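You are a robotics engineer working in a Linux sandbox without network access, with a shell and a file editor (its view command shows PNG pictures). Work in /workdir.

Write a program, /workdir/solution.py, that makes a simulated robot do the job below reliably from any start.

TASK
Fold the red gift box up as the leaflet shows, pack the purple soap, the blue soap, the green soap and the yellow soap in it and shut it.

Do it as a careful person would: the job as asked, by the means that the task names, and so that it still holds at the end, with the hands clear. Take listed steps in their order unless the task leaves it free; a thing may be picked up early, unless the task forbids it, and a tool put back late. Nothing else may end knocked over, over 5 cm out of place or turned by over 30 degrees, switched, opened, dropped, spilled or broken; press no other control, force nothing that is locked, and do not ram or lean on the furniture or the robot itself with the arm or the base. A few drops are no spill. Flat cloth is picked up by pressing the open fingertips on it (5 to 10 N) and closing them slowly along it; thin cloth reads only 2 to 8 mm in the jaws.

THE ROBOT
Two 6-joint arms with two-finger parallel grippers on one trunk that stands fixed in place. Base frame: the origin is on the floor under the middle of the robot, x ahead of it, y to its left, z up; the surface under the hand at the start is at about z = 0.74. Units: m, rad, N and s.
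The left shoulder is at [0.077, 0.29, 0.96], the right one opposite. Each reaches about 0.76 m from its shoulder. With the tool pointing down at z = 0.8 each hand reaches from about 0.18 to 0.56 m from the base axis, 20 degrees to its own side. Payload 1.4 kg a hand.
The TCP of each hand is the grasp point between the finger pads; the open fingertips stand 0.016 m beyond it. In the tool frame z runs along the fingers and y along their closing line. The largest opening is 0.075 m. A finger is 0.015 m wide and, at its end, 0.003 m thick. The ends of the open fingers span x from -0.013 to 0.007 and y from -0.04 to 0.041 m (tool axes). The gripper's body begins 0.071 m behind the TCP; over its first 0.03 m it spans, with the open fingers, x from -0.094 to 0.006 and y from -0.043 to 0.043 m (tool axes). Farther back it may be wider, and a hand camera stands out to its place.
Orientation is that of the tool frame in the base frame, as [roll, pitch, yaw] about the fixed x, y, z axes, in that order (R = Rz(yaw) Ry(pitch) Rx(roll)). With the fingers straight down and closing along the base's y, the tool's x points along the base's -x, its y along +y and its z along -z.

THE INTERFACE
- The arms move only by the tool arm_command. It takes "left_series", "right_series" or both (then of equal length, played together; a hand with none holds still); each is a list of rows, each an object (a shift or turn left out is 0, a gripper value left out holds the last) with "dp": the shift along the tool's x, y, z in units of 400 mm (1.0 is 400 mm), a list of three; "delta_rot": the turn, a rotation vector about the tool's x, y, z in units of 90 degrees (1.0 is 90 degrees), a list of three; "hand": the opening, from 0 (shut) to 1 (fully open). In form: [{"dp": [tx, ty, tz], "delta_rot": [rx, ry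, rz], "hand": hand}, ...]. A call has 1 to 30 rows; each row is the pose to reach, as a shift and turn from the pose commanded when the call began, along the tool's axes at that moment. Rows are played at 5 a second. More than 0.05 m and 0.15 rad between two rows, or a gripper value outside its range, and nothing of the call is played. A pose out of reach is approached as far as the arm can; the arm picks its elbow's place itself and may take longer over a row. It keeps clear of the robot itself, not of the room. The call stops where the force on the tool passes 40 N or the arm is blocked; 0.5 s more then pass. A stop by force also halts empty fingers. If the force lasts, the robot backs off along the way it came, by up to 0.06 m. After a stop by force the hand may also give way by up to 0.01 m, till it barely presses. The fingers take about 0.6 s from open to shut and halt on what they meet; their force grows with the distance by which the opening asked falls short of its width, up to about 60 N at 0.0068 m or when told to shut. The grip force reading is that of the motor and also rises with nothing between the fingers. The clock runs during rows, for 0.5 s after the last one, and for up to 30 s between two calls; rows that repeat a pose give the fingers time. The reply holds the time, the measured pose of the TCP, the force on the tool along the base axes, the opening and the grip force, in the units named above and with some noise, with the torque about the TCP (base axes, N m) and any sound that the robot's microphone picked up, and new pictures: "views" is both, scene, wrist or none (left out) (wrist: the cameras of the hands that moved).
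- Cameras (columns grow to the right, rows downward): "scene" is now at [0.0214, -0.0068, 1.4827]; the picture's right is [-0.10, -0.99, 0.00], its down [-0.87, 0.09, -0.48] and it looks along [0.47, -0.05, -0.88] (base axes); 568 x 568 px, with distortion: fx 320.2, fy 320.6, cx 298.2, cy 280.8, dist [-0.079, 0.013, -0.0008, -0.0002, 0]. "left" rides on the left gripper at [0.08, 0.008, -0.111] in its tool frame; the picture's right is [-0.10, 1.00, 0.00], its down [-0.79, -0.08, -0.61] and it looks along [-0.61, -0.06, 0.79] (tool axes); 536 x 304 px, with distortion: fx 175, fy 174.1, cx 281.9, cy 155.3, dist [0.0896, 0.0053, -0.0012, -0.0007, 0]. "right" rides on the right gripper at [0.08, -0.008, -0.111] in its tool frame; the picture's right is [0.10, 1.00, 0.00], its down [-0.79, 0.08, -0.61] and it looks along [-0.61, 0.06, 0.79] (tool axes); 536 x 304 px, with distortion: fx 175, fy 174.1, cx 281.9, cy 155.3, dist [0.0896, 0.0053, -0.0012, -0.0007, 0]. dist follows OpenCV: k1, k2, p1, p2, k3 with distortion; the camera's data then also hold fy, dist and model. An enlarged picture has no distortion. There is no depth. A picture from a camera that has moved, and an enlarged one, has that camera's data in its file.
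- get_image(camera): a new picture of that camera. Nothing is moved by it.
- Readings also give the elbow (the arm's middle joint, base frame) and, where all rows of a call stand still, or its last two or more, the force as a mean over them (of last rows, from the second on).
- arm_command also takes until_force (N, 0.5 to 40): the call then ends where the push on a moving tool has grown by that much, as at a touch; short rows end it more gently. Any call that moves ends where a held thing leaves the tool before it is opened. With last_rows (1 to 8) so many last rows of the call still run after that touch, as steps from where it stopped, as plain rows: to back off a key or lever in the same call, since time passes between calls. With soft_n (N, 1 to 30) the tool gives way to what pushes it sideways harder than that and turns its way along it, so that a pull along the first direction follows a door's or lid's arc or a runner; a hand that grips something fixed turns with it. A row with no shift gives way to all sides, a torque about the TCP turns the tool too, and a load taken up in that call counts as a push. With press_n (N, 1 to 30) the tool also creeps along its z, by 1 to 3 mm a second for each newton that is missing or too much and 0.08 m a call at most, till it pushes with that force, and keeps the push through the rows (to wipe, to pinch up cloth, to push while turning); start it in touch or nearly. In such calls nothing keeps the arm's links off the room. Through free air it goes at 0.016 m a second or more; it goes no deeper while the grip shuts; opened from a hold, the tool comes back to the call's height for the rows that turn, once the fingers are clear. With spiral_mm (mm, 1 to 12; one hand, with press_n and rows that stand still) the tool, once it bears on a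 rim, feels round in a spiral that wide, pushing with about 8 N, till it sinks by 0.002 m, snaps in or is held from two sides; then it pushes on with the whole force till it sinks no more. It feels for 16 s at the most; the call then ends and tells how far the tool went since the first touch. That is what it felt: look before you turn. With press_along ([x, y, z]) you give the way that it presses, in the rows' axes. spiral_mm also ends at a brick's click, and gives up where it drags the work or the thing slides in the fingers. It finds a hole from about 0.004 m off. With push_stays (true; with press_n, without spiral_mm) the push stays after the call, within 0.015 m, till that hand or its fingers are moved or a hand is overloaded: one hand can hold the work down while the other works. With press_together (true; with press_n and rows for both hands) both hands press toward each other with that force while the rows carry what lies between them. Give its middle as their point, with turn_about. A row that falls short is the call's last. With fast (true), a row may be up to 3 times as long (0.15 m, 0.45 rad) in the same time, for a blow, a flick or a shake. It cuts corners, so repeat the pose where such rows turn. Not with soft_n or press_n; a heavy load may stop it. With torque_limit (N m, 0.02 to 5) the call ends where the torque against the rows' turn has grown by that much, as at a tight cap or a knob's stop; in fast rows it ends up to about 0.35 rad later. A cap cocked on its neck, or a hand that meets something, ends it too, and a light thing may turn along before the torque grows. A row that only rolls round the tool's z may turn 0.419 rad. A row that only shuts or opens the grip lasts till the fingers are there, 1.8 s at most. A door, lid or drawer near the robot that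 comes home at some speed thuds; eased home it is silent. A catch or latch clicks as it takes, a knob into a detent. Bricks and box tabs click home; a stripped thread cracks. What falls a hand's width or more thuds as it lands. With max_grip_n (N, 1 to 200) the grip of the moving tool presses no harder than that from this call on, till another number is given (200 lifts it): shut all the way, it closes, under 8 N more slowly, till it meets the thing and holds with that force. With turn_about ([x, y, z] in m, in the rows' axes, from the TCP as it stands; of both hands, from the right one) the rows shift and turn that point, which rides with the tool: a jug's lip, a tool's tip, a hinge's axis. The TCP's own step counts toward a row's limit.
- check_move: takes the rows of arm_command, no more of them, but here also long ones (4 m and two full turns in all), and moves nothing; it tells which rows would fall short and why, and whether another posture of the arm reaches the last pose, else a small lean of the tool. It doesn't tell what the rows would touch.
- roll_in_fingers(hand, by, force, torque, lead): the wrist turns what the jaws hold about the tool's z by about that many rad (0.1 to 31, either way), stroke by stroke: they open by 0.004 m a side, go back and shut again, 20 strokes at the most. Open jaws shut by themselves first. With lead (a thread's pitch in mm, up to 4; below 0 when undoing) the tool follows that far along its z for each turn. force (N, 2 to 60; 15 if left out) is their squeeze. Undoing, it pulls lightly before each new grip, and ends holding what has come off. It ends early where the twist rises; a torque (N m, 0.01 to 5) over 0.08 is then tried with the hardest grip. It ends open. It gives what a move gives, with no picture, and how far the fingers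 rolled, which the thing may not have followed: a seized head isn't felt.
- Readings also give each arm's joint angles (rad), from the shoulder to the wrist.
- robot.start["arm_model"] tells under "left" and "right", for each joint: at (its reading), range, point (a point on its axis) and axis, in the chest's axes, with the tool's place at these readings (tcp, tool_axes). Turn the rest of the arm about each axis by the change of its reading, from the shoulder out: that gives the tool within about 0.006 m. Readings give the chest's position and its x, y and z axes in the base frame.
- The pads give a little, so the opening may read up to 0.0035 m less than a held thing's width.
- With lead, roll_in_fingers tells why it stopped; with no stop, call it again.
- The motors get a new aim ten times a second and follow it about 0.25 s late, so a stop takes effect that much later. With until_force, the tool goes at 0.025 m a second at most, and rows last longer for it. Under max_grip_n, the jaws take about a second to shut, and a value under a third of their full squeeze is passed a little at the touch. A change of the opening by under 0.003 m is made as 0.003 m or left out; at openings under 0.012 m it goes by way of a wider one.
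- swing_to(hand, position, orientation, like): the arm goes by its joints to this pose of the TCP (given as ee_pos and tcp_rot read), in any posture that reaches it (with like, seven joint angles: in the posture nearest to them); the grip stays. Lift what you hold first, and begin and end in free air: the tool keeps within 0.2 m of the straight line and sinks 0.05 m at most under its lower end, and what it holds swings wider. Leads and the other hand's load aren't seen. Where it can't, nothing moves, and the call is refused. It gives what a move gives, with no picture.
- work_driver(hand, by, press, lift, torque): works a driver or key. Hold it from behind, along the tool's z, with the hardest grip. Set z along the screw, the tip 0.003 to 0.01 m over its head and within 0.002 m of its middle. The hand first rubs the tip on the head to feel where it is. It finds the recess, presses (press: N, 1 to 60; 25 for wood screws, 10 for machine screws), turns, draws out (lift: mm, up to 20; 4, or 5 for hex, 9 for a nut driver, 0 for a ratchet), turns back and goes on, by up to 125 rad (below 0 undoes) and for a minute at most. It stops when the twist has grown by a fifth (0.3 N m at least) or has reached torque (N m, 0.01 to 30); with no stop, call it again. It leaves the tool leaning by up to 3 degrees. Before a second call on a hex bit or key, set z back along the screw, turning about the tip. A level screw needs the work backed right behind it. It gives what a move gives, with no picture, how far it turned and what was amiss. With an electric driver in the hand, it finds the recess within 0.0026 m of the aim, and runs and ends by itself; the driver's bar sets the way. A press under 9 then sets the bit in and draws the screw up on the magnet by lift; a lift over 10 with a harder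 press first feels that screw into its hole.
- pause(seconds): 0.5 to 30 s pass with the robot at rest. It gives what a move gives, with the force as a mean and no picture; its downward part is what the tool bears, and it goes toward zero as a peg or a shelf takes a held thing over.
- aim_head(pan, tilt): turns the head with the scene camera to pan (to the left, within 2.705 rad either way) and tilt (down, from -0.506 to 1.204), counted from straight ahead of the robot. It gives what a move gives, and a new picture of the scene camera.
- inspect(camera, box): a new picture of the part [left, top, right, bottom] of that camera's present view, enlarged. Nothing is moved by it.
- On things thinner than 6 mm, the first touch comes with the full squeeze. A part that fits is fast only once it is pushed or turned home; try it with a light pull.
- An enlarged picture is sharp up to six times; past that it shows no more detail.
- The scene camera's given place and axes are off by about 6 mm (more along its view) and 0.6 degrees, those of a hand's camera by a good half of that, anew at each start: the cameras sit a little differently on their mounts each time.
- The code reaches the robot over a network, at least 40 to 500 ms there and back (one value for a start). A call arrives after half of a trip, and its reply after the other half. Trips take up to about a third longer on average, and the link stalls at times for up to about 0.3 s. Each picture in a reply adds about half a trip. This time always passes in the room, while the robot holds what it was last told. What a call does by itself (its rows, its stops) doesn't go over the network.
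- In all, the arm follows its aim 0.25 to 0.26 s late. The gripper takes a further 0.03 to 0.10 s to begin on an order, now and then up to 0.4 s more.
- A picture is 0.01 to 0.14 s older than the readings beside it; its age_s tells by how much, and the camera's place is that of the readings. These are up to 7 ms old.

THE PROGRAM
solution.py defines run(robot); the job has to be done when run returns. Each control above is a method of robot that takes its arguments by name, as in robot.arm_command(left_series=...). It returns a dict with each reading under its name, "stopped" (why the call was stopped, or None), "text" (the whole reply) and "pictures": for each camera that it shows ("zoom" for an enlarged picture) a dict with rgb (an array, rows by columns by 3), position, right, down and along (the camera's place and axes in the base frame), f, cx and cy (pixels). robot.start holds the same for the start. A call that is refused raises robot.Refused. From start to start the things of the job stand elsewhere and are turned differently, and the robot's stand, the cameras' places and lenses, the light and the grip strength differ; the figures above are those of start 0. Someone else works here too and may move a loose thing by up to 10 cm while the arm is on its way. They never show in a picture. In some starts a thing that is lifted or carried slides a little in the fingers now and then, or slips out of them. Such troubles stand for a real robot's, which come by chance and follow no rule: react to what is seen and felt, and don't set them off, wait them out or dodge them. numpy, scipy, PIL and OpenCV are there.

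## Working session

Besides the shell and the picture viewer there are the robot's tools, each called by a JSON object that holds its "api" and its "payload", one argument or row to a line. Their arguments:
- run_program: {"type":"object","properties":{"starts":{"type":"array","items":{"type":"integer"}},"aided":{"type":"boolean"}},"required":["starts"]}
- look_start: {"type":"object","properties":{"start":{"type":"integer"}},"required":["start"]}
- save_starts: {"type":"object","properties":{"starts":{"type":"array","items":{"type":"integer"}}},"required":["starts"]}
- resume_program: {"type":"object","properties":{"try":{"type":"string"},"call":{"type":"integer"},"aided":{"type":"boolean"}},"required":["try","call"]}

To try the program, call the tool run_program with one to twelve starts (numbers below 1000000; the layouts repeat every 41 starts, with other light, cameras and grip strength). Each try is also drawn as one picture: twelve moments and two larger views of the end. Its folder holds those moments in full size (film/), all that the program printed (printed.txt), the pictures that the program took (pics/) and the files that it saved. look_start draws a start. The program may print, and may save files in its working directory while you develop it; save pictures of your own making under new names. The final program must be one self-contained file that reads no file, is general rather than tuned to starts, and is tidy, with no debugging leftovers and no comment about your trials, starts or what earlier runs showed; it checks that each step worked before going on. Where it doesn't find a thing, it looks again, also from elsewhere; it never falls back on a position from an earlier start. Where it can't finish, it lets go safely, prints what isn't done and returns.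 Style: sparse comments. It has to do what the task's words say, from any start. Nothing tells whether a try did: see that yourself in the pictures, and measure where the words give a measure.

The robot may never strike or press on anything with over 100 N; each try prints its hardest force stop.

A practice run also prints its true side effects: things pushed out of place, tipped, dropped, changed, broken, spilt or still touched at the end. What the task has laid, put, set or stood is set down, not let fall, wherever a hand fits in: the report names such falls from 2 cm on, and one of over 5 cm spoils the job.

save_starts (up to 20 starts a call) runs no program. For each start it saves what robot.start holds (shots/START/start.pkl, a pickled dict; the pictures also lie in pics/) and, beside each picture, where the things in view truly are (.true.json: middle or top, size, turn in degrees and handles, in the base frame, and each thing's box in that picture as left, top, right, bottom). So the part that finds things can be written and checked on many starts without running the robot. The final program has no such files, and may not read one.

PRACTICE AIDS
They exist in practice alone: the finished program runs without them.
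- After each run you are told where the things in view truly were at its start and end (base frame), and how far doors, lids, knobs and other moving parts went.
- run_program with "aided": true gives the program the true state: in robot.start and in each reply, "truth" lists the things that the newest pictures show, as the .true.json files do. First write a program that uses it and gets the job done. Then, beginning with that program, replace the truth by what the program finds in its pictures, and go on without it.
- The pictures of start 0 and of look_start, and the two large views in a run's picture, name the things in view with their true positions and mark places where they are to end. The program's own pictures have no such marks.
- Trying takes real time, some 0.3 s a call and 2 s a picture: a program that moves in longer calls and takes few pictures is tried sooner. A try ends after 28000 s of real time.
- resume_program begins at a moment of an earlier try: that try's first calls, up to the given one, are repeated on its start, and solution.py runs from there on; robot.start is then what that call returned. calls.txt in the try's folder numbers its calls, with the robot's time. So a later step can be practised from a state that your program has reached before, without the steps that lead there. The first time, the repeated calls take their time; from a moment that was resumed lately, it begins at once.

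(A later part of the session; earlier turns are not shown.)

```bash
cd /workdir && cat src/a_math.py src/b_arm.py src/c_box.py src/d_room.py
```

```text
import itertools
import re
from functools import cached_property

import cv2
import numpy as np
from scipy.ndimage import map_coordinates
from scipy.optimize import least_squares
from scipy.spatial import cKDTree
from scipy.spatial.transform import Rotation

MM, DEG = 0.001, np.pi / 180
EX, EY, UP = np.eye(3)
TABLE = 0.74


class Failed(Exception):
    pass


def unit(v):
    v = np.asarray(v, float)
    return v / np.linalg.norm(v, axis=-1, keepdims=True)


def dot(a, b):
    return (a * b).sum(-1)


def turn(w):
    w = np.asarray(w, float)
    return Rotation.from_rotvec(w.reshape(-1, 3)).as_matrix().reshape(w.shape + (3,))


def rotvec(R):
    return Rotation.from_matrix(R[..., :3, :3]).as_rotvec()


def pose(p=(0, 0, 0), R=np.eye(3)):
    p, R = np.asarray(p, float), np.asarray(R, float)
    T = np.zeros(np.broadcast_shapes(p.shape[:-1], R.shape[:-2]) + (4, 4))
    T[..., :3, :3], T[..., :3, 3], T[..., 3, 3] = R, p, 1
    return T


def inv(T):
    R = np.swapaxes(T[..., :3, :3], -1, -2)
    return pose(-(R @ T[..., :3, 3:])[..., 0], R)


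def apply(T, P):
    return np.asarray(P, float) @ T[:3, :3].T + T[:3, 3]


def shifted(T, d):
    return pose(T[..., :3, 3] + d, T[..., :3, :3])


def backed(T, d):
    return shifted(T, -d * T[..., :3, 2])


def frame(z, x):
    z = unit(z)
    x = unit(x - z * dot(np.asarray(x, float), z)[..., None])
    return np.stack([x, np.cross(z, x), z + 0 * x], -1)


def gap(A, B):
    """Shift and turn (world axes) that lead from A to B."""
    return np.r_[B[:3, 3] - A[:3, 3], rotvec(B[:3, :3] @ A[:3, :3].T)]


def nudged(T, d):
    return pose(T[:3, 3] + d[:3], turn(d[3:]) @ T[:3, :3])


def between(A, B, step=0.04, swing=0.13):
    d = gap(A, B)
    n = max(1, int(np.ceil(max(np.linalg.norm(d[:3]) / step, np.linalg.norm(d[3:]) / swing))))
    return [nudged(A, d * i / n) for i in range(1, n + 1)]


def wrap(a, period=2 * np.pi):
    return (a + period / 2) % period - period / 2


def every(*choices):
    return np.array(list(itertools.product(*choices)), float).T


# A hand's pose is that of the point between its fingertips.
SIDE = {"left": 1.0, "right": -1.0}
OTHER = {"left": "right", "right": "left"}
TIP = pose([-0.003, 0, 0.016])
WRIST = np.array([-0.0408, 0, -0.1824])
LOW = np.array([-2.583, -1.536, 0.035, -1.536, 0.035, -2.059])
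HIGH = np.array([3.019, 2.059, 3.054, 1.536, 3.107, 2.059])
UPPER, FORE, NECK, KINK, JAWS = 0.264, 0.2522, 0.074, 0.2402, 0.075
STIFFNESS = np.array([280, 320, 260, 13.5, 13, 10.0])

# Spheres (x, y, z, radius) that fill a finger and the rest of the hand.
FINGER = MM * np.array([
    [5, 1.5, -2, 2], [-5, 1.5, -2, 2], [5, 3, -15, 3], [-6, 3, -15, 3], [-18, 3, -15, 3], [3, 6, -30, 6],
    [-14, 5, -30, 5], [-31, 5, -30, 5], [0, 11, -48, 9], [-25, 10, -48, 9], [-48, 8, -48, 8],
    [-2, 16, -66, 11], [-30, 16, -66, 11], [-58, 14, -66, 11], [-80, 12, -75, 11]])
PALM = MM * np.array([[x, y, -100, 18] for x in (-6, -41, -76) for y in (-28, 0, 28)]
                     + [[-41, 0, -135, 36], [83, 0, -127, 17], [55, 0, -135, 8], [28, 0, -140, 8]])
LINK_RADII = MM * np.array([40, 36, 30, 36, 46, 38, 38, 40, 42, 48, 44, 44, 44, 60])
N_FINGERS = 2 * len(FINGER)
N_HAND = N_FINGERS + len(PALM)
RADII = np.r_[FINGER[:, 3], FINGER[:, 3], PALM[:, 3], LINK_RADII]
ENDS = np.flatnonzero(np.tile(FINGER[:, 2] > -0.02, 2))


def links(hand, q):
    """The hand's pose and the places of shoulder, elbow, fourth joint and wrist."""
    s = SIDE[hand]
    q = np.asarray(q, float)
    a, b, c, d, e, f = (q[..., i, None] for i in range(6))
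    out = np.cos(a) * EX - s * np.sin(a) * EY
    across = np.cross(UP, out)

    def bent(angle):
        return out * np.sin(angle) + UP * np.cos(angle)

    shoulder = [0.06, 0.3 * s, 0.96] + 0.02 * out
    elbow = shoulder + UPPER * bent(b)
    fourth = elbow + FORE * bent(b + c - KINK)
    u = bent(b + c + d)
    wrist = fourth + NECK * u
    z = u * np.sin(e) - s * across * np.cos(e)
    x = np.cross(across, u)
    x = x * np.cos(f) - s * np.cross(z, x) * np.sin(f)
    R = np.stack([x, np.cross(z, x), z], -1)
    return pose(wrist - R @ WRIST, R), shoulder, elbow, fourth, wrist


def joints(hand, T):
    s = SIDE[hand]
    R = T[..., :3, :3]
    d = T[..., :3, 3] + R @ WRIST - [0.06, 0.3 * s, 0.96]
    out = unit(d * [1, 1, 0])
    across, x, z = np.cross(UP, out), R[..., 0], R[..., 2]
    pitch = np.arctan2(dot(z, out), z[..., 2]) % (2 * np.pi)
    u = out * np.sin(pitch)[..., None] + UP * np.cos(pitch)[..., None]
    x0 = np.cross(across, u)
    e = d - NECK * u - 0.02 * out
    reach = np.linalg.norm(e, axis=-1)
    bend = np.arccos(np.clip((reach ** 2 - UPPER ** 2 - FORE ** 2) / (2 * UPPER * FORE), -1, 1))
    second = np.arctan2(dot(e, out), e[..., 2]) - np.arctan2(FORE * np.sin(bend), UPPER + FORE * np.cos(bend))
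    return np.stack([-s * np.arctan2(out[..., 1], out[..., 0]), second, bend + KINK, pitch - second - bend - KINK,
                     np.pi / 2 + s * np.arcsin(np.clip(dot(z, across), -1, 1)),
                     -s * np.arctan2(dot(np.cross(x0, x), z), dot(x0, x))], -1)


def leeway(q):
    """How far a posture is from the joints' limits and from full stretch, in about millimetres."""
    room = np.minimum(q - LOW - [0, 0, 0, 0, 0.2, 0], HIGH - q - [0, 0, 0, 0, 0.2, 0]).min(-1)
    reach = np.sqrt(UPPER ** 2 + FORE ** 2 + 2 * UPPER * FORE * np.cos(np.maximum(q[..., 2] - KINK, 0)))
    return np.minimum(room * 80, (UPPER + FORE - 0.007 - reach) * 640)


def give(hand, q, load):
    """How far the soft joints yield when the fingertips exert this force and torque."""
    T, shoulder, elbow, fourth, wrist = links(hand, q)
    s = SIDE[hand]
    foot = np.array([0.06, 0.3 * s, 0.96])
    across = np.cross(UP, unit(shoulder - foot))
    axes = -s * UP, across, across, across, s * np.cross(unit(wrist - fourth), across), -s * T[..., :3, 2]
    return np.stack([dot(axis, np.cross(T[..., :3, 3] - point, load[..., :3]) + load[..., 3:])
                     for axis, point in zip(axes, (foot, shoulder, elbow, fourth, wrist, wrist))], -1) / STIFFNESS


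def hand_spheres(T, opening):
    sideways = np.r_[np.ones(len(FINGER)), -np.ones(len(FINGER)), np.zeros(len(PALM))][:, None] * EY
    P = np.r_[FINGER[:, :3], FINGER[:, :3] * [1, -1, 1], PALM[:, :3]]
    P = P + sideways * np.asarray(opening)[..., None, None] / 2
    return P @ np.swapaxes(T[..., :3, :3], -1, -2) + T[..., None, :3, 3]


def spheres(hand, q, opening):
    T, shoulder, elbow, fourth, wrist = links(hand, q)
    motor = unit(np.cross(wrist - fourth, np.cross(UP, shoulder - [0.06, 0.3 * SIDE[hand], 0])))
    arm = [wrist + 0.078 * motor, wrist + 0.04 * motor, wrist, (wrist + fourth) / 2]
    arm += [fourth + (elbow - fourth) * t for t in (0, 0.2, 0.4, 0.6, 0.8)]
    arm += [elbow + (shoulder - elbow) * t for t in (0, 0.25, 0.5, 0.75, 1)]
    return np.concatenate([hand_spheres(T, opening), np.stack(arm, -2)], -2)


class Arm:
    """Where an arm truly is for its readings; learnt from what its camera sees."""
    SPREAD = np.r_[0.02, 0.02, 0.02, 0.05, 0.04, 0.04, [0.003] * 3, [0.007] * 3, 0.008, 0.008, 0.003]

    def __init__(self, hand, start):
        self.hand = hand
        self.errors = np.zeros(len(self.SPREAD))
        self.mount = inv(self.read(start)) @ camera_pose(start["pictures"][hand])
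        self.views = []

    def read(self, reply):
        R = Rotation.from_euler("xyz", reply[self.hand + "_tcp_rot"]).as_matrix()
        return pose(reply[self.hand + "_ee_pos"], R) @ TIP

    def slack(self, q, errors):
        pitch = q[..., 1:4].sum(-1, keepdims=True)
        return errors[:6] + np.sin(pitch) * [0, 0, 0.003, 0.012, 0, 0]

    def true(self, T, errors=None):
        errors = self.errors if errors is None else errors
        q = joints(self.hand, T)
        off = T[..., :3, 3] - links(self.hand, q)[0][..., :3, 3]
        return shifted(links(self.hand, q + self.slack(q, errors))[0], errors[12:15] + off)

    def solve(self, T):
        return joints(self.hand, shifted(T, -self.errors[12:15]))

    def asked(self, q):
        return q - self.slack(q, self.errors)

    def order(self, T):
        return links(self.hand, self.asked(self.solve(T)))[0]

    def at(self, q):
        return shifted(links(self.hand, q)[0], self.errors[12:15])

    def camera(self, T, errors=None):
        errors = self.errors if errors is None else errors
        return self.true(T, errors) @ nudged(self.mount, errors[6:12])

    def learn(self, reading, seen):
        self.views.append((reading, seen))
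        readings, seen = (np.array(v) for v in zip(*self.views))
        tip = inv(self.mount)

        def misfit(errors):
            A, B = self.camera(readings, errors) @ tip, seen @ tip
            turned = rotvec(A[:, :3, :3] @ np.swapaxes(B[:, :3, :3], 1, 2))
            return np.r_[(A - B)[:, :3, 3].ravel() / 0.0013, turned.ravel() / 0.005, errors / self.SPREAD]

        self.errors = least_squares(misfit, self.errors, loss="soft_l1", f_scale=2, x_scale=self.SPREAD).x


# The blank in mm: x to its right side, y to the lid. Each panel has a parent, the middle of its crease,
# the way from there to its free edge, and an outline.
def mirrored(half):
    return half + [(-x, y) for x, y in half[::-1]]


PANELS = {
    "base": (None, (0, 0), (1, 0), mirrored([(91.5, -86.5), (91.5, 86.5)])),
    "front": ("base", (0, -86.5), (0, -1), mirrored([(91.5, -86.5), (91.5, -134.6)])),
    "rim": ("front", (0, -134.6), (0, -1), mirrored([(88.5, -134.6), (88.5, -141.4)])),
    "inner": ("rim", (0, -141.4), (0, -1),
              mirrored([(88.5, -141.4), (85.5, -186), (68, -186), (66, -189), (34, -189), (32, -186)])),
    "back": ("base", (0, 86.5), (0, 1), mirrored([(91.5, 86.5), (91.5, 134.5)])),
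    "lid": ("back", (0, 134.5), (0, 1), mirrored([(87, 134.5), (87, 297.7)])),
    "flap": ("lid", (0, 297.7), (0, 1), mirrored([(82, 297.7), (71, 336.5)]))}
for _mark, _s in (("+", 1), ("-", -1)):
    for _name, _parent, _crease, _way, _outline in (
            ("side", "base", (91.5, 0), (1, 0), [(91.5, -83.2), (139.7, -83.2), (139.7, 83.2), (91.5, 83.2)]),
            ("front ear", "side" + _mark, (116, -83.2), (0, -1),
             [(94.5, -83.2), (94.5, -141.7), (129, -141.7), (138, -123), (138, -83.2)]),
            ("back ear", "side" + _mark, (116, 83.2), (0, 1),
             [(94.5, 83.2), (94.5, 137.3), (128, 137.3), (138, 119), (138, 83.2)]),
            ("wing", "lid", (87, 216), (1, 0),
             [(87, 141), (96, 146), (106, 153), (116, 166), (127, 184), (127, 276), (87, 290)])):
        PANELS[_name + _mark] = (_parent, (_s * _crease[0], _crease[1]), (_s * _way[0], _way[1]),
                                 [(_s * x, y) for x, y in _outline])
HALF_CARD = 1.5 * MM
FLAT, OUTLINE, EXTENT = {}, {}, {}
for _name, (_parent, _crease, _way, _outline) in PANELS.items():
    FLAT[_name] = pose(MM * np.r_[_crease, 0], frame(UP, np.r_[_way, 0.0]))
    _P = apply(inv(FLAT[_name]), MM * np.c_[_outline, np.zeros(len(_outline))])
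    OUTLINE[_name] = _P if np.cross(_P, np.roll(_P, -1, 0))[:, 2].sum() > 0 else _P[::-1]
    EXTENT[_name] = pose((_P.max(0) + _P.min(0)) / 2), (_P.max(0) - _P.min(0)) / 2 + HALF_CARD * UP
CREASES = [name for name in PANELS if name != "base"]
JOINT = {name: inv(FLAT[PANELS[name][0]]) @ FLAT[name] for name in CREASES}


def hinge(degrees):
    c, s = np.cos(degrees * DEG), np.sin(degrees * DEG)
    return np.array([[c, 0, -s, 0], [0, 1, 0, 0], [s, 0, c, 0], [0, 0, 0, 1]])


def lying(x, y, yaw):
    return pose([x, y, TABLE + HALF_CARD], turn([0, 0, yaw]))


HOME = lying(0, 0, 0)


class Box:
    """The base's pose and each crease's angle in degrees."""

    def __init__(self, T, angles=None):
        self.T = T
        self.angles = dict(angles or dict.fromkeys(CREASES, 0.0))

    def but(self, angles=(), T=None):
        return Box(self.T if T is None else T, {**self.angles, **dict(angles)})

    @cached_property
    def frames(self):
        F = {"base": self.T}
        for name in CREASES:
            F[name] = F[PANELS[name][0]] @ JOINT[name] @ hinge(self.angles[name])
        return F

    def point(self, x, y, z):
        return apply(self.T, MM * np.array([x, y, z - 1.5]))

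    def blocks(self, without=()):
        return [(F @ EXTENT[name][0], EXTENT[name][1]) for name, F in self.frames.items() if name not in without]

    def corners(self):
        return np.concatenate([apply(F, OUTLINE[name]) for name, F in self.frames.items()])

    @property
    def place(self):
        """The move along the table that takes a box from HOME to here."""
        return self.T @ inv(HOME)

    @property
    def yaw(self):
        return np.arctan2(self.T[1, 0], self.T[0, 0])


SOAP = MM * np.array([68, 44, 21])
TOP = pose([0, 0, TABLE - 0.1]), np.array([2, 2, 0.1])
ROBOT_BLOCKS = [(pose([0.054, 0, 0.815]), np.array([0.114, 0.41, 0.042])),
                (pose([0, 0, 0.8]), np.array([0.045, 0.045, 0.75]))]
ROBOT_BLOCKS += [(pose([0.06, y, 0.9]), np.array([0.05, 0.05, 0.06])) for y in (-0.3, 0.3)]


def distances(P, blocks):
    """Signed distance of each point to the nearest block."""
    points = P.reshape(-1, 3).T
    near = np.ones(points.shape[1])
    for T, half in blocks:
        x, y, z = np.abs(T[:3, :3].T @ points - (T[:3, 3] @ T[:3, :3])[:, None]) - half[:, None]
        outside = np.sqrt(np.maximum(x, 0) ** 2 + np.maximum(y, 0) ** 2 + np.maximum(z, 0) ** 2)
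        near = np.minimum(near, outside + np.minimum(np.maximum(np.maximum(x, y), z), 0))
    return near.reshape(P.shape[:-1])


def apart(P, radii, Q, others):
    d = dot(P, P)[..., None] + dot(Q, Q)[..., None, :] - 2 * P @ np.swapaxes(Q, -1, -2)
    return (np.sqrt(np.maximum(d, 0)) - radii[:, None] - others).min((-1, -2))


def off_things(P, blocks, touching):
    """Room between a hand or arm and these blocks. With touching, the fingertips may meet them."""
    spare = distances(P, blocks) - RADII[:P.shape[-2]]
    spare[..., N_FINGERS:] -= 0.006
    if touching:
        spare[..., ENDS] = 1
    return spare.min(-1)


def off_itself(P):
    body = (distances(P[..., :-4, :], ROBOT_BLOCKS) - RADII[:-4] - 0.006).min(-1)
    return np.minimum(body, apart(P[..., :N_HAND, :], RADII[:N_HAND], P[..., -7:, :], RADII[-7:]) - 0.005)


def off_arm(P, other):
    return apart(P, RADII, other, RADII) - 0.008


class Room:
    """What the arms have to keep clear of. The edge's x axis points onto the table."""

    def __init__(self):
        self.edge = None
        self.fixtures = []
        self.soaps = {}

    def depth(self, P):
        return apply(inv(self.edge), P)[..., 0]

    def soap_blocks(self, without=()):
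        return [(T, SOAP / 2) for name, T in self.soaps.items() if name not in without]

    def off_fixtures(self, P):
        return (distances(P, self.fixtures) - RADII - 0.015).min(-1)

    def clearance(self, P, box=None, others=(), without=(), touching=False):
        things = [TOP] + (box.blocks(without) if box else []) + self.soap_blocks(without)
        return np.minimum.reduce([off_things(P, things, touching), self.off_fixtures(P), off_itself(P)]
                                 + [off_arm(P, other) for other in others])


def find_way(start, goal, spare, margin, rng):
    """A list of postures from start to goal between which nothing is in the way, or None."""
    margin = min(margin, spare(np.array([start, goal])).min() - 0.001)

    def free(a, b):
        steps = int(np.abs((b - a) * [1, 1, 0.7, 0.6, 0.5, 0.3]).max() / 0.02) + 2
        return (spare(np.linspace(a, b, steps)) > margin).all()

    low = np.maximum(np.minimum(start, goal) - 0.7, LOW + 0.1)
    high = np.minimum(np.maximum(start, goal) + 0.7, HIGH - 0.1)
    low[2], low[4], high[4] = max(low[2], 0.6), max(low[4], 0.35), min(high[4], 2.8)
    if free(start, goal):
        return [start, goal]
    trees = [[[start]], [[goal]]]
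    for attempt in range(500):
        mine, theirs = trees[attempt % 2], trees[1 - attempt % 2]
        aim = rng.uniform(low, high)
        way = min(mine, key=lambda w: np.linalg.norm(w[-1] - aim))
        aim = way[-1] + (aim - way[-1]) * min(1, rng.uniform(0.2, 0.8) / np.linalg.norm(aim - way[-1]))
        if not free(way[-1], aim):
            continue
        mine.append(way + [aim])
        back = min(theirs, key=lambda w: np.linalg.norm(w[-1] - aim))
        if free(aim, back[-1]):
            way = (way + [aim] + back[::-1])[::-1 if attempt % 2 else 1]
            short = way[:1]
            while len(way) > 1:
                way = way[next(i for i in range(len(way) - 1, 0, -1) if i == 1 or free(way[0], way[i])):]
                short.append(way[0])
            return short
    return None
```

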